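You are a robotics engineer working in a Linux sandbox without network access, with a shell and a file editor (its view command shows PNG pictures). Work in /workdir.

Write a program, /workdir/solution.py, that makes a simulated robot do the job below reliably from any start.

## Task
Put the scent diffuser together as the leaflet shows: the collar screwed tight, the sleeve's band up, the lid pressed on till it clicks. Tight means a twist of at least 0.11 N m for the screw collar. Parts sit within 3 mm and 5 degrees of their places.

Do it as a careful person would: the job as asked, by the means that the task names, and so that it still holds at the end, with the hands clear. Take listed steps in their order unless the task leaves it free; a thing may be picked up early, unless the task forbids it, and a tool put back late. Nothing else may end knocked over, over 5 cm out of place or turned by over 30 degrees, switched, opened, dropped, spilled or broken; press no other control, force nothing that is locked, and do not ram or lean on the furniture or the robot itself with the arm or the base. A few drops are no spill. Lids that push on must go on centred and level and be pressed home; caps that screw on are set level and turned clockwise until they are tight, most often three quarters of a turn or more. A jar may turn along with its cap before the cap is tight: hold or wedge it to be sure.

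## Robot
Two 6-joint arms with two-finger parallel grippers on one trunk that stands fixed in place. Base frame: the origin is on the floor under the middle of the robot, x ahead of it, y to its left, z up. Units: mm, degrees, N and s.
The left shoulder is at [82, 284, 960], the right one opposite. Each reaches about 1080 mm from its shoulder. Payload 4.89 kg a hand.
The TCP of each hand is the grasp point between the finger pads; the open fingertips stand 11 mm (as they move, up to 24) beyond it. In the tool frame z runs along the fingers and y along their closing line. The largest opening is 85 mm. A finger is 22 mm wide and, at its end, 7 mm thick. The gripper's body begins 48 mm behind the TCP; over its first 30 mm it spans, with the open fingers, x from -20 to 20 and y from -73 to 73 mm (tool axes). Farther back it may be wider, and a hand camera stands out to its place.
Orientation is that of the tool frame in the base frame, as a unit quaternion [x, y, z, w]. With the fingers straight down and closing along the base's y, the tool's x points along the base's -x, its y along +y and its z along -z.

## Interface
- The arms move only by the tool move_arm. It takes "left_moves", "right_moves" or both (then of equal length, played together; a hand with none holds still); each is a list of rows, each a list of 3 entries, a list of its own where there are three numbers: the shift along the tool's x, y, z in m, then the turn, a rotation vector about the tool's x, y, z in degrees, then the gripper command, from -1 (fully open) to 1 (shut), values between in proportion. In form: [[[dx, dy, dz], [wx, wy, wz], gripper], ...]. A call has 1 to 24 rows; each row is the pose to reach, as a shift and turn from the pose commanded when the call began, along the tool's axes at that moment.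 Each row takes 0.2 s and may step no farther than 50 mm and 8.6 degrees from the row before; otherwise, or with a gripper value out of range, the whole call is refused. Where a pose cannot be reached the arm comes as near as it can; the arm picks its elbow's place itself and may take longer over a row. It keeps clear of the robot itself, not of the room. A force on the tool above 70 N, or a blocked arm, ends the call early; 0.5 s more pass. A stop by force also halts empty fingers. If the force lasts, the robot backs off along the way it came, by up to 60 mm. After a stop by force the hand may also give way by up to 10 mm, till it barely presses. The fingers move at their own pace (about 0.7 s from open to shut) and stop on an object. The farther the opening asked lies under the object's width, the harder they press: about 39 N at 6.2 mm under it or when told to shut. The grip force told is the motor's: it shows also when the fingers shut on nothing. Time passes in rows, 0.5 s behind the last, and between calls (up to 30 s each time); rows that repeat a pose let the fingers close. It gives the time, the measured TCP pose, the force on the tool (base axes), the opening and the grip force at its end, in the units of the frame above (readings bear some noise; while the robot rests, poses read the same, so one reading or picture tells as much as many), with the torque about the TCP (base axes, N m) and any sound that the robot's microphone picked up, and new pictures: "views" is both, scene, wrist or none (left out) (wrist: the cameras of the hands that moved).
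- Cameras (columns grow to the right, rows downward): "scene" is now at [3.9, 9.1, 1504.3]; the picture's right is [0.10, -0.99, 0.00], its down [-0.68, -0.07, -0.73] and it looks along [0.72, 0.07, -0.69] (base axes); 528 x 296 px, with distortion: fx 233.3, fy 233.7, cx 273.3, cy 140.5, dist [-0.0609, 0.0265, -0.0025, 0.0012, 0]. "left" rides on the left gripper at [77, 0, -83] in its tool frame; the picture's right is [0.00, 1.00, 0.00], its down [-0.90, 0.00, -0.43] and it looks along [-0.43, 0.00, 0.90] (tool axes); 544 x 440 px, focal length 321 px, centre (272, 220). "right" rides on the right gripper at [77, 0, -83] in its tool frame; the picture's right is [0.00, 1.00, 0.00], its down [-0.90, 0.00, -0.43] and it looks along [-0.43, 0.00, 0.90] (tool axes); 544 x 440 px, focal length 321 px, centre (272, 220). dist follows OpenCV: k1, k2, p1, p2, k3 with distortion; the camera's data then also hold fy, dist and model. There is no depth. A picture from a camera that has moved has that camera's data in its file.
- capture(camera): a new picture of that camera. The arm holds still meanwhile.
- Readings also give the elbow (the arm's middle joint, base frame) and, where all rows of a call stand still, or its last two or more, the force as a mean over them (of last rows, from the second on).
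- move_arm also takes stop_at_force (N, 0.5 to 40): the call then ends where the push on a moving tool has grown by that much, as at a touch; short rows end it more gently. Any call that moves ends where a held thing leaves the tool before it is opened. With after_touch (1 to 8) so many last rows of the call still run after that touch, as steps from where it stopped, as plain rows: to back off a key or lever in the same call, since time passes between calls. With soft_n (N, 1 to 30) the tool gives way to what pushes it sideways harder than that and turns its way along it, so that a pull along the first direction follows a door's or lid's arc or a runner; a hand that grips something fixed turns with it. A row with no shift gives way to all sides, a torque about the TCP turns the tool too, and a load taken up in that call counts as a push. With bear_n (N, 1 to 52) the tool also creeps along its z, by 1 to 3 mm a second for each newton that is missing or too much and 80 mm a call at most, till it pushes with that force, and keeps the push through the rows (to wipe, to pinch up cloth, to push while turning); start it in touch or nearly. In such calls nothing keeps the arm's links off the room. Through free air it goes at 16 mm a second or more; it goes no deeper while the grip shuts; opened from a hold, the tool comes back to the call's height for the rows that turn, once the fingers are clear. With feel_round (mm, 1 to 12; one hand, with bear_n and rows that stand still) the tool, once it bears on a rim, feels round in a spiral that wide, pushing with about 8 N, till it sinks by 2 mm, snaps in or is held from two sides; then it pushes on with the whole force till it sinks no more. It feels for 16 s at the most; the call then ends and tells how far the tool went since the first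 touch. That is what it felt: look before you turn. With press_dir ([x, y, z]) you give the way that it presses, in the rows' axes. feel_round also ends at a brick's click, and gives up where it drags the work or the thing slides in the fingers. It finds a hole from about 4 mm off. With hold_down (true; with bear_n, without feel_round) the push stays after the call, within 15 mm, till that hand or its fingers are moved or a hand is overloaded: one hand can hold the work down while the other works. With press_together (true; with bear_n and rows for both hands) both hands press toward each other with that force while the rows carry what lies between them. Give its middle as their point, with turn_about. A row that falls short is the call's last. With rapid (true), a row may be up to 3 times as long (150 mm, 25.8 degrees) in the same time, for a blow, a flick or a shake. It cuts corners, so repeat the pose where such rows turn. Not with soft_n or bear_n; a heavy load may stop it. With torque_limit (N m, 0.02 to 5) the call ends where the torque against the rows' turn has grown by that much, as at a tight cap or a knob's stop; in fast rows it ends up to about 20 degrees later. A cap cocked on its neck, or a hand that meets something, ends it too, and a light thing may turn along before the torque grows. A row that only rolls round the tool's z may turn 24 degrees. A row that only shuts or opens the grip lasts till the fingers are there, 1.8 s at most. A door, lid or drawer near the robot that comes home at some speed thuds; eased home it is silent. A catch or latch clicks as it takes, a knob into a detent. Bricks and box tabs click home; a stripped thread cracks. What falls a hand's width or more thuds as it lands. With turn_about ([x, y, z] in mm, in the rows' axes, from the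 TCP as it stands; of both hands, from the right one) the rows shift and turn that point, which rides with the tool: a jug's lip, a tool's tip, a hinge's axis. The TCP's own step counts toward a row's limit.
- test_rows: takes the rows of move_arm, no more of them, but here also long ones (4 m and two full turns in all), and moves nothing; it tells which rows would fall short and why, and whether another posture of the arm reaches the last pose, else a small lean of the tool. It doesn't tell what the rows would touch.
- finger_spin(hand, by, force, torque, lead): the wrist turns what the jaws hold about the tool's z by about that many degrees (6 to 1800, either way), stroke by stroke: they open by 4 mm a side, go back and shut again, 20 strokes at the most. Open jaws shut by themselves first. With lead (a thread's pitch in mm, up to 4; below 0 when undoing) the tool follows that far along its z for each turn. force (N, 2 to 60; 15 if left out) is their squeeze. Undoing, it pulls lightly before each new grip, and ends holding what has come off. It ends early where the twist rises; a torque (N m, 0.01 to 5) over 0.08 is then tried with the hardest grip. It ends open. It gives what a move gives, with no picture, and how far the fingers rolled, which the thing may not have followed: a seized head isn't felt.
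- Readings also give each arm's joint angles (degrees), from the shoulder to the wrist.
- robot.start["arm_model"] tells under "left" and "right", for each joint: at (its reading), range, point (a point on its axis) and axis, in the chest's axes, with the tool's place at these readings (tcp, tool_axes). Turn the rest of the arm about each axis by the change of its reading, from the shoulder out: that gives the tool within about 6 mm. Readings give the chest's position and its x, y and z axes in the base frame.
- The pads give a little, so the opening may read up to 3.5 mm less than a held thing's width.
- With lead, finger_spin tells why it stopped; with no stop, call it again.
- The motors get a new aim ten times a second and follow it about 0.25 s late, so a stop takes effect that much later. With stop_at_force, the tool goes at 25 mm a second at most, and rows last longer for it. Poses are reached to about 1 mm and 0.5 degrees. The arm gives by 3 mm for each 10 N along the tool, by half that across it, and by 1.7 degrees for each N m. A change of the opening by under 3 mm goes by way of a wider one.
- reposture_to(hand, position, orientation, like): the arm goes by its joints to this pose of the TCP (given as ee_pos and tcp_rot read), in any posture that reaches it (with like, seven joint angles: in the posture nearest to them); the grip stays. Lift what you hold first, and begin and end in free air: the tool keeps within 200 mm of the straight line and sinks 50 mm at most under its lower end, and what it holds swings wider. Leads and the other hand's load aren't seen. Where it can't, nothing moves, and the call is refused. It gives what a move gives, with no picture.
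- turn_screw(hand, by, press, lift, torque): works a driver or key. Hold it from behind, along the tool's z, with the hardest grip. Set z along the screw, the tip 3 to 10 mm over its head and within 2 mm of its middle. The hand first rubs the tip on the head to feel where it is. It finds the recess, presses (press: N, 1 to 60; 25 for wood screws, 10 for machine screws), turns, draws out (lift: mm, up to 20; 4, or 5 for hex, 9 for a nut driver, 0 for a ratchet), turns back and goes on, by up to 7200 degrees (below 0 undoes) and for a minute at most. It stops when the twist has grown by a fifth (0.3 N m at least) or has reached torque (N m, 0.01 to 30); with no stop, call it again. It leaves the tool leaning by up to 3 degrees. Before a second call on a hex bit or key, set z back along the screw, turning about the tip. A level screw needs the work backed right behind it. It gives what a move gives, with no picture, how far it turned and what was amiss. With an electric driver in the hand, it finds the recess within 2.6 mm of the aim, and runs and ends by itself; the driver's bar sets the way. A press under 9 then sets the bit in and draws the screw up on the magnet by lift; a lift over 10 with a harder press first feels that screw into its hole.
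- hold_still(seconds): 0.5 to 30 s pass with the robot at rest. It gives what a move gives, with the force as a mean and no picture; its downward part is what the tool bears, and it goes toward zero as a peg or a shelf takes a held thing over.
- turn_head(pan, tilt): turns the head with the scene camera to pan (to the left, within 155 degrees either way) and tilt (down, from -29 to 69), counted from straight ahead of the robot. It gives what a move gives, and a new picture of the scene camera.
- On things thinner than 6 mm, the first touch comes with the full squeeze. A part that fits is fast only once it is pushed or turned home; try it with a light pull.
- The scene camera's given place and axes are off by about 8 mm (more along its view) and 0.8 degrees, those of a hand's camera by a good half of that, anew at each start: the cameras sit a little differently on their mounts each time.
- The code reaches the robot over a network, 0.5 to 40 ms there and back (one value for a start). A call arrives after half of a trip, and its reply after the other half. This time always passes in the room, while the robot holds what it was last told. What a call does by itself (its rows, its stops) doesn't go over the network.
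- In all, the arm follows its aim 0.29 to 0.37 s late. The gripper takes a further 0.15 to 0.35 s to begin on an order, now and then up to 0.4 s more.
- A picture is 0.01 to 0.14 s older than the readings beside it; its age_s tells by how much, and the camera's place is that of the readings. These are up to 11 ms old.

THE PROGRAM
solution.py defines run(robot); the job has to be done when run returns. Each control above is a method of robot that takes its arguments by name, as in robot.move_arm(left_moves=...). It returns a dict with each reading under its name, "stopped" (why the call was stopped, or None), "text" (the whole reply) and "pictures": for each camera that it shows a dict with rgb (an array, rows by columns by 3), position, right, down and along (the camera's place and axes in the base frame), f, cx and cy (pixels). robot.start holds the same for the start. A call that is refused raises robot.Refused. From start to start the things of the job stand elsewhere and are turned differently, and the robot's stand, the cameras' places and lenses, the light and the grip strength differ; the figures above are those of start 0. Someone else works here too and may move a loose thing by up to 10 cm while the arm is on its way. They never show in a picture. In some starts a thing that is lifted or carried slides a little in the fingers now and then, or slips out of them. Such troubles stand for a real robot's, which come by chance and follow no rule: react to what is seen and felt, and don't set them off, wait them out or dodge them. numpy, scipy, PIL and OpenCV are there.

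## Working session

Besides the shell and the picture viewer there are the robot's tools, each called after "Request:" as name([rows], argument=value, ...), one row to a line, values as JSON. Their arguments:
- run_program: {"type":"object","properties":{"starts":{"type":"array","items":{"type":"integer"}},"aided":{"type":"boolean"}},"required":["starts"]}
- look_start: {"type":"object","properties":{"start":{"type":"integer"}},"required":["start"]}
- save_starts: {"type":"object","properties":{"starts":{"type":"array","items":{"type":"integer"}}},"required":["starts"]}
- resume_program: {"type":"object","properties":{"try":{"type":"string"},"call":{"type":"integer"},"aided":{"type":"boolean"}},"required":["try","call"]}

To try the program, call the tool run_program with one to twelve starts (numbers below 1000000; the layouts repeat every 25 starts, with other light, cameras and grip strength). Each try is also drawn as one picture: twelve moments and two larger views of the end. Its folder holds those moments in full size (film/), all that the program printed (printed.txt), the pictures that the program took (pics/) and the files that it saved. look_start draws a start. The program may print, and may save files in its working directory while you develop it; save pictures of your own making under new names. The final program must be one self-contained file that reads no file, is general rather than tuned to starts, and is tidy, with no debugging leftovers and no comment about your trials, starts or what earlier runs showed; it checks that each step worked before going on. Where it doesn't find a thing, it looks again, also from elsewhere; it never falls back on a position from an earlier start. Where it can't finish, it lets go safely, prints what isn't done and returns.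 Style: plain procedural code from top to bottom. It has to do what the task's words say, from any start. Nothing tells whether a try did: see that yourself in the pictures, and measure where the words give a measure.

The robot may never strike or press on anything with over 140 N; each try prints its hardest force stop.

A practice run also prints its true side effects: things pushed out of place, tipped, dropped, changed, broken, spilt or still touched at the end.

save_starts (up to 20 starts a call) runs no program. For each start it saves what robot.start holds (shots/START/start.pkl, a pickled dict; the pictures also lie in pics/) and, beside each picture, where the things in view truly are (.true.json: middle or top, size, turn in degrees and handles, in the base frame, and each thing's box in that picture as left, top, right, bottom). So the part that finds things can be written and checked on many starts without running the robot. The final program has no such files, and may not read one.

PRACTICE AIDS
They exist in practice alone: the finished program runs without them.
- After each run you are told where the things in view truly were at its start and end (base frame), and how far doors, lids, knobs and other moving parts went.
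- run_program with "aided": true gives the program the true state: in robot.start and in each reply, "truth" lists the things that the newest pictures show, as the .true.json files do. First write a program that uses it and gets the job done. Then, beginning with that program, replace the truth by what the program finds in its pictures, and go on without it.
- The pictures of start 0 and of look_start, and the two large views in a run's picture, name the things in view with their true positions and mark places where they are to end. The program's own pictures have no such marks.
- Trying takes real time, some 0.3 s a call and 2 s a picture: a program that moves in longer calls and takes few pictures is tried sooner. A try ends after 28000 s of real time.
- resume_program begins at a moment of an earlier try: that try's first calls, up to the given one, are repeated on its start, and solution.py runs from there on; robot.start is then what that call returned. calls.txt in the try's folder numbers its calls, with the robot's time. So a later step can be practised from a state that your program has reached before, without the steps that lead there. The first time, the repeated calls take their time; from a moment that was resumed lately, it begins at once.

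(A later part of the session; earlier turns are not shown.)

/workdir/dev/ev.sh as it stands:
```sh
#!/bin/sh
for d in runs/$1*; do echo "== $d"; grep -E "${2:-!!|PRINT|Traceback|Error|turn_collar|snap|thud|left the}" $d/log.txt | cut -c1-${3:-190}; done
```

Request:
run_program(starts=[97,102,104,105,106,107,108,109,110,111], aided=true)

```text
start 97: the program ran to its end; ended at 1180 s after 539 calls; force stops 0; side effects: none; picture: runs/035_start97/film.png
truly, at the start (base frame, mm): diffuser base middle [783.0, -54.0, 759.0], turned -116.0 degrees; square flask middle [848.0, -143.0, 773.0], turned -144.0 degrees; mist nozzle middle [958.0, -97.0, 782.0], turned 100.0 degrees; diffuser sleeve middle [722.0, 64.0, 787.0], turned 134.0 degrees; screw collar middle [818.0, 55.0, 747.0], turned 173.0 degrees; diffuser lid middle [766.0, -267.0, 754.0], turned -53.0 degrees; face cloth middle [619.0, -495.0, 853.0], its own corners [[622.0, -316.0, 853.0], [447.0, -485.0, 854.0], [616.0, -664.0, 853.0], [790.0, -495.0, 854.0]], 100% lying open; small spray bottle trigger middle [825.0, -612.0, 1030.0], turned to -0.0 degrees (shut 0.0, open 20.0); small spray bottle middle [803.0, -634.0, 962.0], turned -135.0 degrees
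truly, at the end (base frame, mm): diffuser base middle [781.0, -53.0, 759.0], turned -122.0 degrees; mist nozzle middle [780.0, -52.0, 808.0], turned 87.0 degrees; diffuser sleeve middle [781.0, -53.0, 817.0], turned 146.0 degrees; screw collar middle [780.0, -53.0, 814.0], turned 97.0 degrees; diffuser lid middle [781.0, -53.0, 873.0], turned -71.0 degrees; face cloth middle [619.0, -495.0, 853.0], its own corners [[622.0, -316.0, 853.0], [447.0, -485.0, 854.0], [616.0, -664.0, 853.0], [790.0, -495.0, 854.0]], 100% lying open; small spray bottle trigger middle [825.0, -612.0, 1030.0], turned to -0.0 degrees (shut 0.0, open 20.0)
truly, parts that move: small spray bottle trigger turns from 0 (shut) to 20 (open) degrees: -0 at the start, -0 to -0 on the way, -0 at the end
97 Setback: the nozzle is no longer between the fingers
166 Setback: the collar is no longer between the fingers
199 Setback: the hand met something on its way to the collar
230 Setback: the hand met something on its way to the collar
253 Setback: the collar lies the other way round
282 Setback: the hand met something on its way to the collar
539 The diffuser is put together.

start 102: the program ran to its end; ended at 1566 s after 736 calls; force stops 0; side effects: none; picture: runs/035_start102/film.png
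truly, at the start (base frame, mm): diffuser base middle [784.0, -31.0, 759.0], turned -48.0 degrees; square flask middle [692.0, -83.0, 773.0], turned 138.0 degrees; diffuser sleeve middle [805.0, -156.0, 787.0], turned 44.0 degrees; screw collar middle [617.0, 30.0, 747.0], turned 49.0 degrees; diffuser lid middle [686.0, 68.0, 754.0], turned -57.0 degrees; face cloth middle [619.0, -424.0, 853.0], its own corners [[622.0, -246.0, 853.0], [447.0, -414.0, 854.0], [616.0, -593.0, 853.0], [790.0, -424.0, 854.0]], 100% lying open; small spray bottle trigger middle [825.0, -541.0, 1030.0], turned to -0.0 degrees (shut 0.0, open 20.0); small spray bottle middle [803.0, -563.0, 962.0], turned -135.0 degrees; folded teal t-shirt middle [974.0, 231.0, 771.0], turned -134.0 degrees
truly, at the end (base frame, mm): diffuser base middle [905.0, 172.0, 759.0], turned -56.0 degrees; diffuser sleeve middle [905.0, 172.0, 817.0], turned 62.0 degrees; diffuser lid middle [905.0, 172.0, 873.0], turned -77.0 degrees; face cloth middle [619.0, -424.0, 853.0], its own corners [[622.0, -246.0, 853.0], [447.0, -414.0, 854.0], [616.0, -593.0, 853.0], [790.0, -424.0, 854.0]], 100% lying open; small spray bottle trigger middle [825.0, -541.0, 1030.0], turned to -0.0 degrees (shut 0.0, open 20.0); small spray bottle middle [803.0, -563.0, 962.0], turned -135.0 degrees
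truly, parts that move: small spray bottle trigger turns from 0 (shut) to 20 (open) degrees: -0 at the start, -0 to -0 on the way, -0 at the end
65 Setback: the flask is no longer between the fingers
102 Setback: the hand met something on its way to the flask
272 Setback: no hand can bring the flask to its place
369 Setback: the nozzle is no longer between the fingers
401 Setback: the nozzle cannot be brought to its place
401 Setback: the nozzle cannot be brought to its place
444 Setback: the nozzle is no longer between the fingers
516 Setback: the collar is no longer between the fingers
553 Setback: the collar is no longer between the fingers
736 The diffuser is put together.

start 104: the program ran to its end; ended at 1442 s after 589 calls; force stops 0; side effects: none; picture: runs/035_start104/film.png
truly, at the start (base frame, mm): diffuser base middle [737.0, -71.0, 759.0], turned -81.0 degrees; square flask middle [712.0, 66.0, 773.0], turned 110.0 degrees; mist nozzle middle [974.0, 64.0, 782.0], turned -153.0 degrees; diffuser sleeve middle [866.0, -71.0, 787.0], turned -173.0 degrees; screw collar middle [788.0, 75.0, 747.0], turned -129.0 degrees; diffuser lid middle [864.0, 83.0, 754.0], turned -158.0 degrees; folded teal t-shirt middle [776.0, 252.0, 771.0], turned -89.0 degrees; folded teal t-shirt middle [774.0, 255.0, 750.0], turned -91.0 degrees
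truly, at the end (base frame, mm): diffuser base middle [737.0, -71.0, 759.0], turned -81.0 degrees; square flask middle [737.0, -71.0, 783.0], turned 99.0 degrees; mist nozzle middle [860.0, -121.0, 750.0], turned -146.0 degrees; diffuser sleeve middle [866.0, -71.0, 787.0], turned -173.0 degrees; screw collar middle [788.0, 75.0, 747.0], turned -129.0 degrees; diffuser lid middle [864.0, 83.0, 754.0], turned -158.0 degrees
87 Setback: the nozzle is no longer between the fingers
230 Setback: no hand can bring the nozzle to its place
287 Setback: the nozzle does not sit as it should
430 Setback: no hand can bring the nozzle to its place
482 Setback: the hand cannot get at the nozzle
504 Setback: the hand cannot get at the nozzle
524 Setback: the hand cannot get at the nozzle
544 Setback: the hand cannot get at the nozzle
565 Setback: the hand cannot get at the nozzle
585 Setback: the hand cannot get at the nozzle
589 Not done: set the nozzle in, set the collar on, screw the collar tight, set the sleeve on, set the lid on, press the lid home

start 105: the program ran to its end; ended at 1901 s after 669 calls; force stops 0; side effects: diffuser sleeve on the floor; picture: runs/035_start105/film.png
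truly, at the start (base frame, mm): diffuser base middle [835.0, -115.0, 759.0], turned -123.0 degrees; square flask middle [719.0, -183.0, 773.0], turned -94.0 degrees; mist nozzle middle [912.0, -38.0, 782.0], turned 119.0 degrees; diffuser sleeve middle [718.0, 57.0, 787.0], turned 134.0 degrees; screw collar middle [654.0, 24.0, 747.0], turned -7.0 degrees; diffuser lid middle [780.0, -15.0, 754.0], turned -44.0 degrees; face cloth middle [619.0, -495.0, 853.0], its own corners [[622.0, -316.0, 853.0], [447.0, -485.0, 854.0], [616.0, -664.0, 853.0], [790.0, -495.0, 854.0]], 100% lying open; small spray bottle middle [803.0, -634.0, 962.0], turned -135.0 degrees; drying block middle [912.0, -38.0, 765.0], turned -151.0 degrees
truly, at the end (base frame, mm): diffuser base middle [835.0, -115.0, 759.0], turned -123.0 degrees; square flask middle [836.0, -115.0, 783.0], turned -124.0 degrees; mist nozzle middle [835.0, -115.0, 808.0], turned 95.0 degrees; diffuser sleeve middle [571.0, -165.0, 28.0], turned 12.0 degrees; screw collar middle [836.0, -115.0, 814.0], turned -35.0 degrees; diffuser lid middle [779.0, -15.0, 754.0], turned -44.0 degrees; face cloth middle [619.0, -495.0, 853.0], its own corners [[622.0, -316.0, 853.0], [447.0, -485.0, 854.0], [616.0, -664.0, 853.0], [790.0, -495.0, 854.0]], 100% lying open; drying block middle [912.0, -38.0, 765.0], turned -151.0 degrees
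90 Setback: the nozzle is no longer between the fingers
252 Setback: the sleeve is no longer between the fingers
319 Setback: the sleeve is not where it was
380 Setback: the sleeve is not where it was
417 Setback: the sleeve is not where it was
478 Setback: the sleeve is not where it was
540 Setback: the sleeve is not where it was
587 Setback: the sleeve is not where it was
650 Setback: the sleeve is not where it was
^^^^^^^^^^^^^^^^^^^^^^^^^^^^^^^^^^^^^^^^^^^^^^^^^^^^^^
  File "solution.py", line 853, in glide
    if play(job, hand, poses, gap, **options)['stopped']:
       ~~~~^^^^^^^^^^^^^^^^^^^^^^^^^^^^^^^^^^
  File "solution.py", line 828, in play
    reply = job.reply = job.robot.move_arm(**{hand + '_moves': rows}, **options)
                        ~~~~~~~~~~~~~~~~~~^^^^^^^^^^^^^^^^^^^^^^^^^^^^^^^^^^^^^^
  File "solution.py", line 1644, in call
    if _L.clock > 1900: raise RuntimeError('harness time cap')
                        ^^^^^^^^^^^^^^^^^^^^^^^^^^^^^^^^^^^^^^
RuntimeError: harness time cap

start 106: the program ran to its end; ended at 1763 s after 728 calls; force stops 0; side effects: none; picture: runs/035_start106/film.png
truly, at the start (base frame, mm): diffuser base middle [858.0, 110.0, 759.0], turned 20.0 degrees; square flask middle [728.0, 186.0, 773.0], turned -85.0 degrees; mist nozzle middle [975.0, 29.0, 782.0], turned 169.0 degrees; diffuser sleeve middle [877.0, -72.0, 787.0], turned -149.0 degrees; screw collar middle [738.0, -57.0, 747.0], turned 51.0 degrees; diffuser lid middle [660.0, 49.0, 754.0], turned -63.0 degrees; face cloth middle [655.0, -389.0, 853.0], its own corners [[657.0, -210.0, 853.0], [482.0, -379.0, 854.0], [651.0, -557.0, 853.0], [826.0, -389.0, 854.0]], 100% lying open; small spray bottle middle [839.0, -528.0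, 962.0], turned -135.0 degrees
truly, at the end (base frame, mm): diffuser base middle [861.0, 110.0, 759.0], turned 17.0 degrees; square flask middle [861.0, 111.0, 783.0], turned -73.0 degrees; mist nozzle middle [890.0, 89.0, 790.0], turned -80.0 degrees; diffuser sleeve middle [877.0, -72.0, 787.0], turned -149.0 degrees; screw collar middle [738.0, -57.0, 747.0], turned 51.0 degrees; diffuser lid middle [660.0, 49.0, 754.0], turned -63.0 degrees; face cloth middle [655.0, -389.0, 853.0], its own corners [[657.0, -210.0, 853.0], [482.0, -379.0, 854.0], [651.0, -557.0, 853.0], [826.0, -389.0, 854.0]], 100% lying open; small spray bottle trigger middle [860.0, -506.0, 1030.0], turned to -0.0 degrees (shut 0.0, open 20.0)
truly, parts that move: small spray bottle trigger turns from 0 (shut) to 20 (open) degrees: -0 at the start, -0 to -0 on the way, -0 at the end
57 Setback: the flask has slipped and hangs askew
189 Setback: the nozzle is no longer between the fingers
267 Setback: the nozzle does not sit as it should
339 Setback: the nozzle is not where it was
376 Setback: the nozzle is not where it was
416 Setback: the nozzle is not where it was
438 Setback: the nozzle is not where it was
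484 Setback: the nozzle is not where it was
553 Setback: the nozzle is not where it was
627 Setback: the nozzle is not where it was
725 Setback: the nozzle was not found
728 Not done: set the nozzle in, set the collar on, screw the collar tight, set the sleeve on, set the lid on, press the lid home

start 107: the program ran to its end; ended at 810 s after 370 calls; force stops 0; side effects: none; picture: runs/035_start107/film.png
truly, at the start (base frame, mm): diffuser base middle [863.0, -70.0, 759.0], turned -46.0 degrees; square flask middle [611.0, 13.0, 773.0], turned -109.0 degrees; mist nozzle middle [900.0, 74.0, 782.0], turned 109.0 degrees; diffuser sleeve middle [734.0, -139.0, 787.0], turned -105.0 degrees; screw collar middle [807.0, 135.0, 747.0], turned 2.0 degrees; diffuser lid middle [770.0, 57.0, 754.0], turned 12.0 degrees; face cloth middle [619.0, -424.0, 853.0], its own corners [[622.0, -246.0, 853.0], [447.0, -414.0, 854.0], [616.0, -593.0, 853.0], [790.0, -424.0, 854.0]], 100% lying open
truly, at the end (base frame, mm): diffuser base middle [863.0, -71.0, 759.0], turned -46.0 degrees; square flask middle [862.0, -70.0, 783.0], turned -137.0 degrees; mist nozzle middle [862.0, -71.0, 808.0], turned 146.0 degrees; diffuser sleeve middle [862.0, -70.0, 817.0], turned -127.0 degrees; diffuser lid middle [862.0, -70.0, 873.0], turned 2.0 degrees; face cloth middle [619.0, -424.0, 853.0], its own corners [[622.0, -246.0, 853.0], [447.0, -414.0, 854.0], [616.0, -593.0, 853.0], [790.0, -424.0, 854.0]], 100% lying open; small spray bottle trigger middle [825.0, -541.0, 1030.0], turned to -0.0 degrees (shut 0.0, open 20.0); small spray bottle middle [803.0, -563.0, 962.0], turned -135.0 degrees
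truly, parts that move: small spray bottle trigger turns from 0 (shut) to 20 (open) degrees: -0 at the start, -0 to -0 on the way, -0 at the end
65 Setback: the flask has slipped and hangs askew
142 Setback: the nozzle is no longer between the fingers
291 Setback: the sleeve is no longer between the fingers
370 The diffuser is put together.

start 108: the program ran to its end; ended at 1176 s after 504 calls; force stops 0; side effects: mist nozzle on the floor; picture: runs/035_start108/film.png
truly, at the start (base frame, mm): diffuser base middle [713.0, -109.0, 759.0], turned 60.0 degrees; square flask middle [826.0, 72.0, 773.0], turned 5.0 degrees; mist nozzle middle [922.0, -36.0, 782.0], turned 171.0 degrees; diffuser sleeve middle [785.0, -212.0, 787.0], turned -93.0 degrees; screw collar middle [569.0, -32.0, 747.0], turned 107.0 degrees; diffuser lid middle [614.0, 32.0, 754.0], turned 47.0 degrees; face cloth middle [584.0, -459.0, 853.0], its own corners [[586.0, -281.0, 853.0], [411.0, -450.0, 854.0], [580.0, -628.0, 853.0], [755.0, -460.0, 854.0]], 100% lying open; small spray bottle trigger middle [790.0, -577.0, 1030.0], turned to -0.0 degrees (shut 0.0, open 20.0); small spray bottle middle [768.0, -598.0, 962.0], turned -135.0 degrees; leaflet middle [1018.0, -219.0, 873.0], turned -136.0 degrees; folded teal t-shirt middle [939.0, 195.0, 771.0], turned -134.0 degrees; folded teal t-shirt middle [940.0, 199.0, 750.0], turned -136.0 degrees
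truly, at the end (base frame, mm): diffuser base middle [712.0, -109.0, 759.0], turned 60.0 degrees; square flask middle [713.0, -109.0, 783.0], turned -30.0 degrees; diffuser sleeve middle [848.0, -185.0, 787.0], turned -93.0 degrees; screw collar middle [569.0, -32.0, 747.0], turned 107.0 degrees; diffuser lid middle [614.0, 32.0, 754.0], turned 47.0 degrees; face cloth middle [584.0, -459.0, 853.0], its own corners [[586.0, -281.0, 853.0], [411.0, -450.0, 854.0], [580.0, -628.0, 853.0], [755.0, -460.0, 854.0]], 100% lying open; small spray bottle trigger middle [790.0, -577.0, 1030.0], turned to -0.0 degrees (shut 0.0, open 20.0); small spray bottle middle [768.0, -598.0, 962.0], turned -135.0 degrees
truly, parts that move: small spray bottle trigger turns from 0 (shut) to 20 (open) degrees: -0 at the start, -0 to -0 on the way, -0 at the end
57 Setback: the flask is no longer between the fingers
129 Setback: the nozzle is no longer between the fingers
153 Setback: the sleeve is not where it was
289 Setback: the nozzle does not go in
346 Setback: the nozzle is no longer between the fingers
370 Setback: the nozzle is not where it was
387 Setback: the nozzle does not sit as it should
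423 Setback: the nozzle is not where it was
456 Setback: the nozzle does not sit as it should
481 Setback: the nozzle is not where it was
501 Setback: the nozzle is not where it was
504 Not done: set the nozzle in, set the collar on, screw the collar tight, set the sleeve on, set the lid on, press the lid home

start 109: the program ran to its end; ended at 1430 s after 534 calls; force stops 0; side effects: diffuser top on the floor; picture: runs/035_start109/film.png
truly, at the start (base frame, mm): diffuser base middle [793.0, 70.0, 759.0], turned -53.0 degrees; square flask middle [808.0, -190.0, 773.0], turned -101.0 degrees; diffuser sleeve middle [672.0, -27.0, 787.0], turned 61.0 degrees; screw collar middle [847.0, -265.0, 747.0], turned -27.0 degrees; diffuser lid middle [824.0, -70.0, 754.0], turned -155.0 degrees; face cloth middle [619.0, -495.0, 853.0], its own corners [[622.0, -316.0, 853.0], [447.0, -485.0, 854.0], [616.0, -664.0, 853.0], [790.0, -495.0, 854.0]], 100% lying open; small spray bottle trigger middle [825.0, -612.0, 1030.0], turned to -0.0 degrees (shut 0.0, open 20.0); small spray bottle middle [803.0, -634.0, 962.0], turned -135.0 degrees; folded teal t-shirt middle [974.0, 160.0, 771.0], turned -134.0 degrees; folded teal t-shirt middle [975.0, 163.0, 750.0], turned -136.0 degrees; drying block middle [903.0, -129.0, 765.0], turned -151.0 degrees
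truly, at the end (base frame, mm): diffuser base middle [793.0, 70.0, 759.0], turned -53.0 degrees; mist nozzle middle [794.0, 71.0, 808.0], turned 64.0 degrees; diffuser sleeve middle [794.0, 70.0, 817.0], turned 66.0 degrees; screw collar middle [793.0, 71.0, 814.0], turned -5.0 degrees; diffuser lid middle [825.0, -150.0, 14.0], turned -116.0 degrees; face cloth middle [619.0, -495.0, 853.0], its own corners [[622.0, -316.0, 853.0], [447.0, -485.0, 854.0], [616.0, -664.0, 853.0], [790.0, -495.0, 854.0]], 100% lying open; small spray bottle trigger middle [825.0, -612.0, 1030.0], turned to -0.0 degrees (shut 0.0, open 20.0)
truly, parts that move: small spray bottle trigger turns from 0 (shut) to 20 (open) degrees: -0 at the start, -0 to -0 on the way, -0 at the end
84 Setback: the nozzle is no longer between the fingers
284 Setback: the lid is no longer between the fingers
301 Setback: the lid does not sit as it should
322 Setback: the lid is not where it was
358 Setback: the lid is not where it was
384 Setback: the lid is not where it was
418 Setback: the lid is not where it was
440 Setback: the lid is not where it was
478 Setback: the lid is not where it was
498 Setback: the lid is not where it was
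530 Setback: the lid is not where it was
534 Not done: set the lid on, press the lid home

start 110: the program ran to its end; ended at 876 s after 374 calls; force stops 0; side effects: none; picture: runs/035_start110/film.png
truly, at the start (base frame, mm): diffuser base middle [772.0, -124.0, 759.0], turned -134.0 degrees; square flask middle [564.0, -76.0, 773.0], turned 80.0 degrees; mist nozzle middle [817.0, 1.0, 782.0], turned 138.0 degrees; diffuser sleeve middle [662.0, -167.0, 787.0], turned -64.0 degrees; screw collar middle [706.0, 66.0, 747.0], turned 66.0 degrees; diffuser lid middle [701.0, -37.0, 754.0], turned 141.0 degrees; face cloth middle [584.0, -530.0, 853.0], its own corners [[586.0, -352.0, 853.0], [411.0, -520.0, 854.0], [580.0, -699.0, 853.0], [755.0, -530.0, 854.0]], 100% lying open; small spray bottle middle [768.0, -669.0, 962.0], turned -135.0 degrees; leaflet middle [1019.0, -289.0, 873.0], turned -131.0 degrees
truly, at the end (base frame, mm): diffuser base middle [772.0, -123.0, 759.0], turned -134.0 degrees; square flask middle [772.0, -124.0, 783.0], turned -46.0 degrees; mist nozzle middle [772.0, -123.0, 808.0], turned 139.0 degrees; diffuser sleeve middle [772.0, -123.0, 817.0], turned -58.0 degrees; diffuser lid middle [772.0, -123.0, 873.0], turned 158.0 degrees; face cloth middle [584.0, -530.0, 853.0], its own corners [[586.0, -352.0, 853.0], [411.0, -520.0, 854.0], [580.0, -699.0, 853.0], [755.0, -530.0, 854.0]], 100% lying open
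54 Setback: the flask is no longer between the fingers
116 Setback: the flask does not sit as it should
146 Setback: the flask is no longer between the fingers
181 Setback: the nozzle is no longer between the fingers
374 The diffuser is put together.

start 111: the program ran to its end; ended at 953 s after 427 calls; force stops 0; side effects: none; picture: runs/035_start111/film.png
truly, at the start (base frame, mm): diffuser base middle [760.0, -48.0, 759.0], turned 115.0 degrees; square flask middle [837.0, 84.0, 773.0], turned -153.0 degrees; diffuser sleeve middle [796.0, -182.0, 787.0], turned 145.0 degrees; screw collar middle [631.0, 54.0, 747.0], turned 73.0 degrees; diffuser lid middle [738.0, 136.0, 754.0], turned -4.0 degrees; face cloth middle [584.0, -459.0, 853.0], its own corners [[586.0, -281.0, 853.0], [411.0, -450.0, 854.0], [580.0, -628.0, 853.0], [755.0, -460.0, 854.0]], 100% lying open; small spray bottle trigger middle [790.0, -577.0, 1030.0], turned to -0.0 degrees (shut 0.0, open 20.0); small spray bottle middle [768.0, -598.0, 962.0], turned -135.0 degrees; folded teal t-shirt middle [939.0, 195.0, 771.0], turned -134.0 degrees; folded teal t-shirt middle [940.0, 199.0, 750.0], turned -136.0 degrees
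truly, at the end (base frame, mm): diffuser base middle [760.0, -48.0, 759.0], turned 115.0 degrees; square flask middle [760.0, -47.0, 783.0], turned -155.0 degrees; mist nozzle middle [760.0, -48.0, 808.0], turned 142.0 degrees; diffuser sleeve middle [796.0, -182.0, 787.0], turned 145.0 degrees; screw collar middle [723.0, -19.0, 785.0], turned 4.0 degrees; diffuser lid middle [738.0, 136.0, 754.0], turned -4.0 degrees; face cloth middle [584.0, -459.0, 853.0], its own corners [[586.0, -281.0, 853.0], [411.0, -450.0, 854.0], [580.0, -628.0, 853.0], [755.0, -460.0, 854.0]], 100% lying open; small spray bottle trigger middle [790.0, -577.0, 1030.0], turned to -0.0 degrees (shut 0.0, open 20.0); small spray bottle middle [768.0, -598.0, 962.0], turned -135.0 degrees
truly, parts that move: small spray bottle trigger turns from 0 (shut) to 20 (open) degrees: -0 at the start, -0 to -0 on the way, -0 at the end
91 Setback: the nozzle is no longer between the fingers
153 Setback: the collar is no longer between the fingers
229 Setback: the collar is not where it was
321 Setback: the collar was not found
422 Setback: the collar was not found
427 Not done: set the collar on, screw the collar tight, set the sleeve on, set the lid on, press the lid home
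```

```bash
cd /workdir; sh dev/ev.sh 035_start104 '.' 170 | awk '$1>=75' | grep -v 'measure base' | head -80
```

```text
== runs/035_start104
 76   183 check_seat flask off [ 0.67  0.42 -0.21] truth [ 0.1  0.2 -0.3] lean 0.5/0 yaw 0.2 
 76   183 plan_mounting nozzle ('left', 73, 345, 20) 
 80   192 measure nozzle [-0.3  0.2  0.2] lean 0.0/0 0.74 
 82   196 measure nozzle [-0.3  0.1  0.2] lean 0.0/0 0.75 
 85   202 pick_up nozzle [-0.4 -0.1  0.2] lean 0.1/0 gap 12.3 
 86   205 INJECT nozzle row 8 of 18 call 2
 87   209 !! TRUTH nozzle slid [-78.5  -7.7 162.1] to [855.0, -125.0, 750.0] tilt 0 -> 96 down [ 0.34 -0.    0.94]
 87   209    call left [731.4, -68.6, 915.2] F [-0.4, -0.7, -0.5] T [0.0, -0.02, -0.01] gap 0.0 thud  
 87   209 PRINT Setback: the nozzle is no longer between the fingers
100   232 search nozzle [0.9 0.2 0.4] lean 96.8/96 0.64 (8s)
110   265 search nozzle [-0.  -0.4  0.3] lean 96.3/96 0.75 
110   265 examine nozzle [-0.  -0.4  0.3] lean 96.3/96 
110   265 plan_mounting nozzle None 
110   265 plan_stopover nozzle None (0s)
118   284    call right [848.7, -125.0, 781.6] F [0.6, 0.2, 1.0] T [-0.01, -0.02, 0.0] gap 0.1  the force on the tool changed by 
119   287 !! TRUTH nozzle moved [ 0. -1. -3.] to [855.0, -126.0, 747.0] tilt 96 -> 82 down 
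119   287    call right [862.8, -158.6, 770.1] F [-0.3, -0.5, -0.1] T [0.0, -0.02, -0.02] gap 0.1   {'bear_n': 4}
120   290 !! TRUTH nozzle moved [-1.  2.  3.] to [854.0, -124.0, 750.0] tilt 82 -> 96 down 
120   290 drag_clear nozzle 
131   312 search nozzle [ 0.3 -0.8  0.5] lean 96.3/96 0.62 (8s)
139   338 search nozzle [ 0.5 -0.3 -0. ] lean 96.0/96 0.75 
139   338 examine nozzle [ 0.5 -0.3 -0. ] lean 96.0/96 
139   338 plan_mounting nozzle None 
139   338 plan_stopover nozzle None (0s)
144   354    call right [848.1, -124.6, 781.5] F [0.6, 0.6, 0.2] T [-0.02, -0.02, 0.01] gap 0.1  the force on the tool changed by 
145   357 !! TRUTH nozzle moved [ 1. -2. -3.] to [855.0, -126.0, 747.0] tilt 96 -> 81 down 
145   357    call right [864.4, -160.9, 769.2] F [0.2, 0.2, 2.0] T [0.02, -0.03, 0.02] gap 0.1   {'bear_n': 4}
146   359 !! TRUTH nozzle moved [-1.  2.  3.] to [854.0, -124.0, 750.0] tilt 81 -> 96 down 
146   359 drag_clear nozzle 
157   382 search nozzle [-0.3 -0.4  0.7] lean 96.3/96 0.62 (8s)
165   407 search nozzle [-0.3  0.4  0.1] lean 95.8/96 0.75 
165   407 examine nozzle [-0.3  0.4  0.1] lean 95.8/96 
165   407 plan_mounting nozzle None 
165   407 plan_stopover nozzle None (0s)
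170   419    call right [853.2, -120.5, 782.1] F [0.4, -0.4, 0.8] T [0.02, 0.0, -0.02] gap 0.0  the force on the tool changed by 
171   422 !! TRUTH nozzle moved [ 1. -2. -3.] to [855.0, -126.0, 747.0] tilt 96 -> 81 down 
171   422    call right [868.4, -156.0, 770.0] F [-1.3, 1.8, 4.5] T [0.1, 0.02, -0.01] gap 0.0   {'bear_n': 4}
172   424 !! TRUTH nozzle moved [-1.  2.  3.] to [854.0, -124.0, 750.0] tilt 81 -> 96 down 
172   424 drag_clear nozzle 
186   450 search nozzle [-0.  -0.2 -0.1] lean 95.7/96 0.62 (8s)
196   477 search nozzle [-0.4  0.2  0.1] lean 95.8/96 0.76 
196   477 examine nozzle [-0.4  0.2  0.1] lean 95.8/96 
196   477 plan_mounting nozzle None 
196   477 plan_stopover nozzle None (0s)
202   495    call right [847.7, -123.8, 781.4] F [0.7, 0.0, 1.5] T [0.01, -0.03, -0.01] gap 0.0  the force on the tool changed by 
203   498 !! TRUTH nozzle moved [-3. -2. -3.] to [851.0, -126.0, 747.0] tilt 96 -> 81 down 
203   498    call right [863.6, -159.9, 769.6] F [-0.2, 0.1, 1.1] T [0.0, 0.01, 0.01] gap 0.0   {'bear_n': 4}
204   500 !! TRUTH nozzle moved [-1.  2.  3.] to [850.0, -124.0, 750.0] tilt 81 -> 96 down 
204   500 drag_clear nozzle 
215   523 search nozzle [ 0.3 -0.6  1.2] lean 96.7/96 0.63 (8s)
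223   548 search nozzle [ 0.3 -0.3  0.1] lean 95.8/96 0.76 
223   548 examine nozzle [ 0.3 -0.3  0.1] lean 95.8/96 
223   548 plan_mounting nozzle None 
223   548 plan_stopover nozzle None (0s)
228   565    call right [844.4, -124.2, 781.6] F [0.3, 0.2, 1.2] T [0.02, -0.02, 0.0] gap 0.0  the force on the tool changed by 
229   568 !! TRUTH nozzle moved [ 1. -1. -3.] to [851.0, -125.0, 747.0] tilt 96 -> 81 down 
229   568    call right [859.8, -161.4, 769.0] F [0.1, 0.4, 3.0] T [0.02, 0.01, -0.03] gap 0.0   {'bear_n': 4}
230   570 !! TRUTH nozzle moved [-3.  1.  3.] to [848.0, -124.0, 750.0] tilt 81 -> 96 down 
230   570 drag_clear nozzle 
230   570 PRINT Setback: no hand can bring the nozzle to its place
244   598 search nozzle [-0.6 -1.   1.8] lean 96.2/96 0.63 (8s)
252   623 search nozzle [-0.2 -0.2  0.5] lean 95.8/96 0.76 
252   623 examine nozzle [-0.2 -0.2  0.5] lean 95.8/96 
252   623 plan_mounting nozzle None 
252   623 plan_stopover nozzle None (0s)
261   644    call right [839.7, -123.9, 781.7] F [-0.4, 0.2, 0.9] T [0.02, 0.03, -0.02] gap 0.0  the force on the tool changed by 
262   648 !! TRUTH nozzle moved [ 1. -2. -3.] to [849.0, -126.0, 747.0] tilt 96 -> 81 down 
262   648    call right [856.6, -160.1, 769.5] F [-0.5, -0.8, 0.2] T [0.01, -0.02, -0.03] gap 0.0   {'bear_n': 4}
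263   650 !! TRUTH nozzle moved [-1.  2.  3.] to [848.0, -124.0, 750.0] tilt 81 -> 96 down 
263   650 drag_clear nozzle 
275   674 search nozzle [ 0.3 -0.2  0.2] lean 95.7/96 0.62 (8s)
283   699 search nozzle [-111.1   53.1   56.9] lean 0.0/96 0.62 
283   699 examine nozzle [-111.1   53.1   56.9] lean 0.0/96 
287   709 PRINT Setback: the nozzle does not sit as it should
299   731 search nozzle [-0.2 -0.1  1. ] lean 96.1/96 0.58 (8s)
307   757 search nozzle [ 0.1 -0.2  0.4] lean 95.8/96 0.75 
307   757 examine nozzle [ 0.1 -0.2  0.4] lean 95.8/96 
307   757 plan_mounting nozzle None 
307   757 plan_stopover nozzle None (0s)
```

```bash
cd /workdir && sh dev/ev.sh 035_start108 '.' 170 | awk '$1>=120' | grep -v 'measure base' | head -75
```

```text
== runs/035_start108
121   285 measure nozzle [0.  0.1 0.4] lean 0.0/0 0.69 
123   288 measure nozzle [0.  0.2 0.4] lean 0.0/0 0.72 
127   296 pick_up nozzle [-0.1 -0.4  0.4] lean 0.1/0 gap 11.8 
128   298 INJECT nozzle row 5 of 16 call 2
129   302 !! TRUTH nozzle slid [-56.1 -43.4 143.3] to [812.0, -130.0, 750.0] tilt 0 -> 96 down [ 0.26 -0.    0.97]
129   302    call right [709.5, -110.7, 914.8] F [0.4, 0.1, 0.1] T [-0.02, 0.03, 0.01] gap 0.0 thud  
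129   302 PRINT Setback: the nozzle is no longer between the fingers
141   324 search nozzle [1.1 1.2 0.4] lean 96.3/96 0.61 (8s)
146   344 !! TRUTH sleeve moved [63. 27.  0.] to [848.0, -185.0, 787.0] tilt 0 -> 0 down 
149   349 search nozzle [0.6 0.4 0.7] lean 96.6/96 0.70 
149   349 examine nozzle [0.6 0.4 0.7] lean 96.6/96 
149   349 plan_mounting nozzle None 
149   349 plan_stopover nozzle ('right', 134, 371, -20, array([738.6 ,  78.14, 753.08]), array([ 0.5 , -0.86, -0.1 ])) (1s)
153   360 measure nozzle [0.6 0.4 0.3] lean 95.9/96 0.73 
153   360 gone sleeve [-62.3 -26.7   0.3] lean 0.0/0 2 
153   360 PRINT Setback: the sleeve is not where it was
165   382 gone sleeve [-62.3 -26.7   0.3] lean 0.0/0 5 
165   382 search sleeve [ 0.5  0.5 -0. ] lean 0.0/0 0.87 (2s)
165   382 search nozzle [0.8 0.8 0.1] lean 96.5/96 0.57 (7s)
173   408 search nozzle [0.5 0.7 0.5] lean 96.7/96 0.75 
173   408 examine nozzle [0.5 0.7 0.5] lean 96.7/96 
173   408 plan_mounting nozzle None 
173   408 plan_stopover nozzle ('right', 38, 341, 0, array([786.14,  65.4 , 753.08]), array([-0.86, -0.5 , -0.1 ])) (2s)
177   420 measure nozzle [0.4 0.5 0.4] lean 96.2/96 0.72 
179   423 measure nozzle [0.4 0.5 0.5] lean 96.2/96 0.73 
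184   432 pick_up nozzle [0.4 0.5 0.5] lean 96.2/96 gap 12.2 
188   440 follow_slide nozzle False [-0.5 -0.2  0.1] lean 96.0/95 0.76 
192   449    call right [734.0, 35.4, 767.7] F [0.2, -0.6, 0.1] T [0.01, 0.0, -0.02] gap 12.2  the force on the tool changed by 
194   453 set_down done 
203   475 search nozzle [0.1 0.2 0.7] lean 96.2/96 0.79 
203   475 examine nozzle [0.1 0.2 0.7] lean 96.2/96 
203   475 plan_mounting nozzle ('left', 111, 27, 25) 
211   492 measure nozzle [ 0.2  0.1 -0.4] lean 95.9/96 0.78 
213   497 measure nozzle [ 0.2  0.2 -0.2] lean 96.3/96 0.81 
216   503 pick_up nozzle [ 0.3 -0.9 -0.2] lean 96.3/96 gap 11.5 
220   513 follow_slide nozzle False [ 0.8  1.9 -0.2] lean 0.3/4 0.49 
228   534 follow_slide nozzle False [ 1.3  1.5 -0.4] lean 0.3/4 0.50 
234   541 follow_slide nozzle False [ 1.3  2.1 -0.5] lean 0.3/4 0.50 
239   547    call left [725.5, -88.9, 881.5] F [0.8, 0.1, 1.8] T [-0.02, 0.03, 0.0] gap 11.5  the force on the tool changed by 
240   549    call left [725.4, -88.4, 881.2] F [-0.5, 0.6, 7.3] T [-0.18, 0.21, -0.04] gap 11.5   {'bear_n': 7}
241   566    call left [726.7, -89.4, 880.1] F [-1.0, 2.2, 4.6] T [-0.06, 0.14, -0.04] gap 12.1   {'bear_n': 7, 'feel_round': 3}
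245   571 follow_slide nozzle False [ 1.7  1.7 -1.3] lean 0.2/6 0.47 
253   592 follow_slide nozzle False [ 1.8  2.1 -0.8] lean 0.2/6 0.46 
259   599 follow_slide nozzle False [ 2.   2.7 -0.4] lean 0.3/6 0.44 
262   603    call left [725.2, -87.7, 880.4] F [0.3, 0.2, 1.4] T [-0.07, 0.0, 0.01] gap 11.5  the force on the tool changed by 
263   605    call left [725.6, -87.5, 880.1] F [0.0, 0.1, 5.9] T [-0.15, 0.12, 0.01] gap 11.5   {'bear_n': 7}
264   613    call left [728.9, -85.6, 846.2] F [-1.0, 0.4, 1.6] T [0.0, 0.05, 0.0] gap 11.5  it sank and bears again, or is h {'bear_n': 7, 'feel_round': 3}
267   618 follow_slide nozzle True [ -2.4  -4.6 -11.7] lean 0.2/7 0.54 
269   621 !! TRUTH nozzle slid [ 2.1 -0.   1.5] to [716.0, -104.0, 888.0] tilt 92 -> 7 down [-0.95  0.    0.32]
270   622 follow_slide nozzle False [ -2.6  -4.3 -12.7] lean 0.4/7 0.54 
278   643 follow_slide nozzle False [ -2.4  -4.  -12.1] lean 0.3/7 0.57 
284   650 follow_slide nozzle False [ -2.3  -4.7 -12.3] lean 0.1/7 0.51 
289   660 PRINT Setback: the nozzle does not go in
293   670 follow_slide nozzle False [11.2 -0.  -3.3] lean 96.0/89 0.60 
299   682    call left [758.8, 35.7, 772.9] F [-0.6, -0.1, 0.6] T [0.04, -0.01, -0.01] gap 11.5  the force on the tool changed by 
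301   686 set_down done 
311   704 search nozzle [-0.4 -0.1  0.6] lean 97.1/96 0.65 (8s)
319   730 search nozzle [-0.4  0.1  0.4] lean 96.1/96 0.78 
319   730 examine nozzle [-0.4  0.1  0.4] lean 96.1/96 
319   730 plan_mounting nozzle ('left', 109, 360, 25) 
327   747 measure nozzle [-0.4  0.   0.6] lean 96.1/96 0.79 
329   751 measure nozzle [-0.3 -0.   0. ] lean 96.9/96 0.82 
336   762 pick_up nozzle [-0.3  0.1  0. ] lean 96.9/96 gap 11.8 
340   772 follow_slide nozzle False [ 0.4 -0.1 -0.4] lean 0.1/0 0.63 
345   784 !! TRUTH nozzle slid [1.2 0.3 3.4] to [621.0, -45.0, 903.0] tilt 96 -> 67 down [-0. -0.  1.]
346   790 !! TRUTH nozzle slid [-113.1   33.4  128.3] to [547.0, -115.0, 729.0] tilt 67 -> 146 down [-0.95 -0.    0.31]
346   790    call left [639.7, -39.2, 906.5] F [-0.1, 0.5, 0.5] T [0.0, 0.02, 0.02] gap 0.0 thud the held thing left the tool; th 
346   790 PRINT Setback: the nozzle is no longer between the fingers
347   791    call left [639.7, -39.2, 906.5] F [-0.1, 0.9, -0.9] T [0.03, 0.02, -0.01] gap 13.9 thud  
348   793 !! TRUTH nozzle moved [12. -7.  0.] to [90.0, -704.0, 10.0] tilt 96 -> 96 down 
358   813 search nozzle [897.3 589.3 739.9] lean 95.4/96 0.57 (7s)
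370   844 search nozzle None False (5s)
370   844 PRINT Setback: the nozzle is not where it was
383   871 search nozzle [623.1 593.5 798.6] lean 0.0/96 0.52 (7s)
```

```bash
cd /workdir && python3 dev/t_loss.py 015 | cut -c1-190; for s in 105 106 109 111 97 102 107 110; do sh dev/ev.sh 035_start$s 'INJECT|TRUTH.*slid|left the tool' 150 | head -14; done
```

```text
015_start34 52 flask call 1 grip 28 tilt 0 move [-2.  0. 62.] from [808.0, -190.0, 773.0] -> [-10.  -7.   0.] 0 d pose is now the measured one 
015_start34 125 collar call 2 grip 27 tilt 0 move [-17. 108.   1.] from [847.0, -265.0, 747.0] -> [-2. 27.  0.] 0 d pose is now the measured one thud
016_start35 782 lid call 1 grip 23 tilt 0 move [  0.  -0. 131.] from [701.0, -35.0, 755.0] -> [ -4. -12.  -1.] 0 d pose is now the measured one 
018_start37 248 sleeve call 1 grip 35 tilt 5 move [ 0.  0. 99.] from [918.0, -124.0, 788.0] -> [-2.  0. -1.] 0 d pose is now the measured one 
018_start37 313 lid call 1 grip 34 tilt 5 move [  0.  -0. 138.] from [534.0, -33.0, 755.0] -> [ 2. 13. -1.] 0 d pose is now the measured one thud
023_start43 65 flask call 1 grip 39 tilt 0 move [-0. -0. 63.] from [838.0, 136.0, 773.0] -> [-56. -46. -17.] 90 d pose is now the measured one 
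023_start44 231 sleeve call 32 grip 34 tilt 0 move [-15.  42.   2.] from [748.0, 135.0, 787.0] -> [-501. -689. -759.] 90 d pose is now the measured one 
028_start73 286 lid call 50 grip 21 tilt 1 move [  1.  -1. -39.] from [580.0, -119.0, 755.0] -> [105.  42. 118.] 0 d pose is now the measured one 
028_start74 237 lid call 1 grip 29 tilt 0 move [  1.  -0. 120.] from [591.0, 19.0, 754.0] -> [14. 10.  0.] 0 d pose is now the measured one 
028_start75 116 collar call 2 grip 23 tilt 10 move [  92. -145.   -0.] from [771.0, 181.0, 748.0] -> [ 64. -85.   6.] 90 d pose is now the measured one thud
028_start75 362 sleeve call 1 grip 24 tilt 15 move [ 1. -1. 99.] from [826.0, -104.0, 788.0] -> [ 1.  0. -1.] 0 d pose is now the measured one 
028_start77 62 flask call 2 grip 33 tilt 0 move [76. 43.  0.] from [692.0, -83.0, 773.0] -> [-24.   0. -17.] 90 d pose is now the measured one 
028_start78 53 flask call 1 grip 20 tilt 5 move [-1. -1. 62.] from [839.0, -77.0, 773.0] -> [ 71.  34. -17.] 90  
028_start82 208 sleeve call 1 grip 44 tilt 0 move [ 1.  1. 94.] from [735.0, -139.0, 788.0] -> [-1. -1. -1.] 0 d pose is now the measured one 
029_start84 117 collar call 1 grip 44 tilt 0 move [ 0. -1. 80.] from [847.0, -265.0, 748.0] -> [-1. -5. -1.] 0 d pose is now the measured one 
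029_start85 60 flask call 1 grip 43 tilt 0 move [ 1.  0. 69.] from [564.0, -76.0, 773.0] -> [-204. -414. -757.] 90  
029_start89 151 collar call 3 grip 44 tilt 0 move [ 96. -40.   1.] from [661.0, 26.0, 747.0] -> [ 15. -20.   7.] 90 d pose is now the measured one thud
029_start91 121 collar call 1 grip 43 tilt 0 move [-1.  1. 74.] from [568.0, -88.0, 748.0] -> [-1.  0. -1.] 0 d pose is now the measured one 
029_start91 250 sleeve call 1 grip 42 tilt 0 move [ -1.   0. 100.] from [657.0, -177.0, 787.0] -> [ 0. -2.  0.] 0 d pose is now the measured one 
029_start91 315 lid call 2 grip 42 tilt 0 move [  81. -118.    0.] from [653.0, 60.0, 755.0] -> [ 76. -53.  -1.] 0 d pose is now the measured one thud
029_start91 345 lid call 3 grip 43 tilt 0 move [ 44. -97.   1.] from [729.0, 6.0, 755.0] -> [ 12. -27.  -1.] 0 d pose is now the measured one thud
029_start92 286 lid call 1 grip 22 tilt 0 move [ -0.  -1. 116.] from [761.0, 90.0, 755.0] -> [-1.  1. -1.] 0 d pose is now the measured one 
029_start93 252 lid call 1 grip 22 tilt 5 move [ -1.  -1. 114.] from [804.0, 219.0, 754.0] -> [15. -1.  0.] 0 d pose is now the measured one 
029_start94 129 collar call 2 grip 26 tilt 0 move [ 34. -53.  -0.] from [651.0, 51.0, 748.0] -> [ 17. -30.  -1.] 0 d pose is now the measured one thud
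58 runs
== runs/035_start105
 89   207 INJECT nozzle row 5 of 9 call 1
251   532 INJECT sleeve row 11 of 15 call 2
252   536 !! TRUTH sleeve slid [309.6  51.5 248.4] to [523.0, -120.0, 692.0] tilt 1 -> 78 down [ 0.   -0.01  1.  ]
== runs/035_start106
 54   142 INJECT flask row 2 of 8 call 1
 56   148 !! TRUTH flask slid [23.3 -2.4 -9. ] to [849.0, 131.0, 812.0] tilt 0 -> 46 down [0.01 0.   1.  ]
188   426 INJECT nozzle row 5 of 12 call 2
189   429 !! TRUTH nozzle slid [  6.2 -14.4  90.5] to [890.0, 89.0, 790.0] tilt 0 -> 116 down [ 0.42 -0.    0.91]
== runs/035_start109
 83   203 INJECT nozzle row 3 of 16 call 2
 84   207 !! TRUTH nozzle slid [ -20.5 -144.2  124.9] to [869.0, -54.0, 750.0] tilt 0 -> 96 down [0.01 0.01 1.  ]
283   647 INJECT lid row 5 of 12 call 2
284   650 !! TRUTH lid slid [ -23.1 -208.8  881.8] to [820.0, -159.0, 27.0] tilt 0 -> 30 down [ 0.09 -0.    1.  ]
== runs/035_start111
 90   217 INJECT nozzle row 4 of 9 call 1
152   336 INJECT collar row 10 of 15 call 2
153   340 !! TRUTH collar slid [22.  42.2 89.7] to [723.0, -19.0, 785.0] tilt 0 -> 0 down [ 0. -0.  1.]
== runs/035_start97
 96   217 INJECT nozzle row 4 of 9 call 1
165   343 INJECT collar row 4 of 10 call 2
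166   346 !! TRUTH collar slid [-52.8  77.8 127.3] to [808.0, 37.0, 748.0] tilt 0 -> 180 down [ 0. -0.  1.]
460  1001 !! TRUTH sleeve slid [-1.3 -0.2  3.1] to [783.0, -55.0, 939.0] tilt 0 -> 3 down [ 0. -0.  1.]
== runs/035_start102
 65   164 !! TRUTH flask slid [80.  -9.6 79.3] to [722.0, -98.0, 756.0] tilt 0 -> 90 down [-0.    0.01  1.  ]
 65   164    call right [774.8, -36.4, 856.3] F [0.7, 0.6, 0.1] T [-0.01, -0.02, -0.03] gap 0.0  the held thing left the tool; th 
147   374 !! TRUTH flask slid [ 3.8  0.4 -1.4] to [853.0, 97.0, 765.0] tilt 60 -> 71 down [-0. -0.  1.]
339   766 !! TRUTH flask slid [-0.7 -0.6  2.5] to [905.0, 170.0, 831.0] tilt 0 -> 0 down [-0. -0.  1.]
368   818 INJECT nozzle row 11 of 15 call 2
369   822 !! TRUTH nozzle slid [128.2 -73.3  84.4] to [803.0, 116.0, 752.0] tilt 0 -> 98 down [ 0.34 -0.    0.94]
443   977 !! TRUTH nozzle slid [ 1.  -0.1  2.8] to [780.0, -24.0, 750.0] tilt 96 -> 97 down [0.18 0.01 0.98]
444   978 !! TRUTH nozzle slid [ 1.1 -0.7  5.7] to [782.0, -25.0, 749.0] tilt 97 -> 96 down [0.19 0.01 0.98]
515  1128 INJECT collar row 5 of 11 call 1
553  1199 !! TRUTH collar slid [ 52.3   1.8 131.8] to [783.0, 140.0, 747.0] tilt 1 -> 0 down [-0. -0.  1.]
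553  1199    call left [835.2, 136.8, 897.1] F [-1.8, -0.5, 0.2] T [0.06, -0.08, 0.04] gap 0.0 thud the held thing left the tool; th 
== runs/035_start107
 61   162 INJECT flask row 13 of 18 call 2
 62   166 !! TRUTH flask slid [13.3 11.6 23.1] to [844.0, -67.0, 812.0] tilt 0 -> 27 down [-0.01 -0.01  1.  ]
 66   173 !! TRUTH flask slid [ -6.  -12.3  -1.7] to [666.0, 50.0, 802.0] tilt 27 -> 5 down [-0.    0.02  1.  ]
141   318 INJECT nozzle row 5 of 9 call 1
291   650    call right [734.9, -138.5, 924.6] F [0.7, 0.3, -0.3] T [-0.01, 0.01, -0.03] gap 0.0  the held thing left the tool; th 
356   781 !! TRUTH lid slid [ 0.  -1.   2.4] to [862.0, -71.0, 882.0] tilt 0 -> 0 down [ 0. -0.  1.]
== runs/035_start110
 53   151 INJECT flask row 2 of 7 call 2
 54   153 !! TRUTH flask slid [-36.   51.2  87.3] to [575.0, -6.0, 756.0] tilt 1 -> 90 down [ 0.   -0.01  1.  ]
 97   264 !! TRUTH flask slid [-0.4  0.3  3.4] to [773.0, -124.0, 839.0] tilt 90 -> 6 down [ 0.44 -0.    0.9 ]
146   358    call left [770.7, -121.3, 855.3] F [0.2, -0.1, -0.8] T [-0.04, -0.02, 0.02] gap 0.0  the held thing left the tool; th 
180   433 INJECT nozzle row 5 of 9 call 1
```

```bash
cd /workdir && sh dev/ev.sh 035_start102 '.' 150 | awk '$1>=60 && $1<=345' | grep -v -E 'measure |search |plan_mounting flask None' | head -70
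```

```text
 63   159 pick_up flask [-0.3  0.6 -0.8] lean 0.2/0 yaw -0.3 gap 31.9 
 65   164 !! TRUTH flask slid [80.  -9.6 79.3] to [722.0, -98.0, 756.0] tilt 0 -> 90 down [-0.    0.01  1.  ]
 65   164    call right [774.8, -36.4, 856.3] F [0.7, 0.6, 0.1] T [-0.01, -0.02, -0.03] gap 0.0  the held thing left the tool; th 
 65   164 PRINT Setback: the flask is no longer between the fingers
 90   228 examine flask [ 0.1  0.1 -0.3] lean 90.4/90 yaw 16.1 (3s)
 90   228 plan_stopover flask ('left', 205, 43, 40, array([804., 120., 739.]), array([0., 0., 1.])) (0s)
102   258    call left [667.5, -138.7, 821.2] F [0.6, 1.0, 0.0] T [0.01, -0.02, -0.01] gap 52.6  the force on the tool changed by 
102   258 PRINT Setback: the hand met something on its way to the flask
128   329 examine flask [-0.1  0.4  0. ] lean 91.3/90 yaw -10.0 (3s)
128   329 plan_stopover flask ('left', 71, -136, 0, array([852., 129., 755.]), array([-0., -1.,  0.])) (1s)
143   365 pick_up flask [-0.1  0.5  0. ] lean 90.5/90 yaw -30.7 gap 31.7 
145   371 !! TRUTH base moved [112. 190.   0.] to [896.0, 159.0, 759.0] tilt 0 -> 0 down 
146   372 !! TRUTH base moved [1. 3. 0.] to [897.0, 162.0, 759.0] tilt 0 -> 0 down 
147   374 !! TRUTH base moved [7. 9. 0.] to [904.0, 171.0, 759.0] tilt 0 -> 0 down 
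147   374 !! TRUTH flask slid [ 3.8  0.4 -1.4] to [853.0, 97.0, 765.0] tilt 60 -> 71 down [-0. -0.  1.]
148   375 follow_slide flask True [ 0.1 -2.8 -0.4] lean 90.5/71 yaw -16.6 0.53 
154   382    call left [852.0, 89.8, 797.6] F [0.3, 0.5, -0.2] T [-0.03, 0.02, 0.02] gap 31.7  the force on the tool changed by 
156   385 set_down done 
164   400 examine flask [0.3 0.2 2.3] lean 90.5/90 yaw 26.8 (3s)
164   400 plan_stopover flask ('left', 48, 89, 0, array([852., 129., 755.]), array([-0., -1.,  0.])) (1s)
174   427 pick_up flask [-0.5 -0.  -0.1] lean 91.1/90 yaw 8.7 gap 31.9 
177   431 follow_slide flask True [ 0.2  1.8 -2.2] lean 90.1/89 yaw -19.3 0.80 
183   438    call left [852.1, 87.4, 793.0] F [0.0, -0.3, 0.5] T [0.04, 0.01, 0.01] gap 31.9  the force on the tool changed by 
185   442 set_down done 
194   458 examine flask [-0.  -0.4 -0. ] lean 91.4/90 yaw -1.4 (3s)
194   458 plan_stopover flask ('left', 45, -90, 0, array([852., 129., 755.]), array([-0., -1.,  0.])) (1s)
208   488 pick_up flask [-0.6 -0.2  0. ] lean 92.0/90 yaw -2.2 gap 31.9 
211   492 follow_slide flask False [0.  0.4 0.6] lean 90.0/88 yaw -6.7 0.76 
217   500    call left [851.3, 88.3, 772.6] F [-0.5, 1.0, 0.3] T [0.04, 0.0, 0.0] gap 31.9  the force on the tool changed by 
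219   503 set_down done 
227   518 examine flask [-0.5 -0.2  0.1] lean 91.1/90 yaw -5.7 (3s)
227   518 plan_stopover flask ('left', 43, -90, 0, array([852., 129., 755.]), array([-0., -1.,  0.])) (1s)
240   545 pick_up flask [ 0.3 -0.2 -0. ] lean 91.9/90 yaw 4.8 gap 32.0 
243   549 follow_slide flask False [-0.1 -0.3  0.4] lean 90.2/88 yaw 1.7 0.75 
245   553    call left [853.2, 87.5, 772.6] F [0.2, -0.8, 0.3] T [0.06, 0.03, 0.03] gap 32.0  the force on the tool changed by 
247   556 set_down done 
255   571 examine flask [ 0.3 -0.1  0. ] lean 90.8/90 yaw 19.6 (3s)
255   571 plan_stopover flask ('left', 43, -91, 0, array([852., 129., 755.]), array([-0., -1.,  0.])) (1s)
265   596 pick_up flask [-0.5 -0.   0.1] lean 92.3/90 yaw 0.0 gap 31.9 
268   600 follow_slide flask False [-0.7 -0.2  0.2] lean 90.1/88 yaw -33.7 0.75 
270   603    call left [851.4, 89.1, 772.8] F [1.1, -0.4, 0.7] T [0.0, -0.01, 0.01] gap 31.9  the force on the tool changed by 
272   607 set_down done 
272   607 PRINT Setback: no hand can bring the flask to its place
286   630 gone base [-119.7 -202.8   -0.7] lean 0.0/0 yaw 7.3 5 
295   670 examine flask [ 0.6 -0.4  0.1] lean 90.9/90 yaw 3.5 (3s)
295   670 plan_stopover flask ('right', 140, 90, 35, array([780., -24., 739.]), array([0., 0., 1.])) (0s)
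308   702 pick_up flask [-0.2 -0.1  0.1] lean 90.2/90 yaw 18.9 gap 32.1 
312   711 follow_slide flask False [-0.4  0.6  1.2] lean 0.4/3 yaw 0.0 0.56 
318   719    call right [773.8, -12.6, 795.8] F [0.6, 0.8, 0.1] T [0.03, 0.0, -0.02] gap 32.1  the force on the tool changed by 
320   722 set_down done 
320   722 plan_mounting flask ('left', 77, 300, 0) 
335   758 pick_up flask [-0.2 -0.2  0. ] lean 0.1/0 yaw 0.2 gap 32.1 
339   766 !! TRUTH flask slid [-0.7 -0.6  2.5] to [905.0, 170.0, 831.0] tilt 0 -> 0 down [-0. -0.  1.]
340   767 follow_slide flask False [-0.6  0.8  2.8] lean 0.3/0 yaw -0.3 0.70 
```

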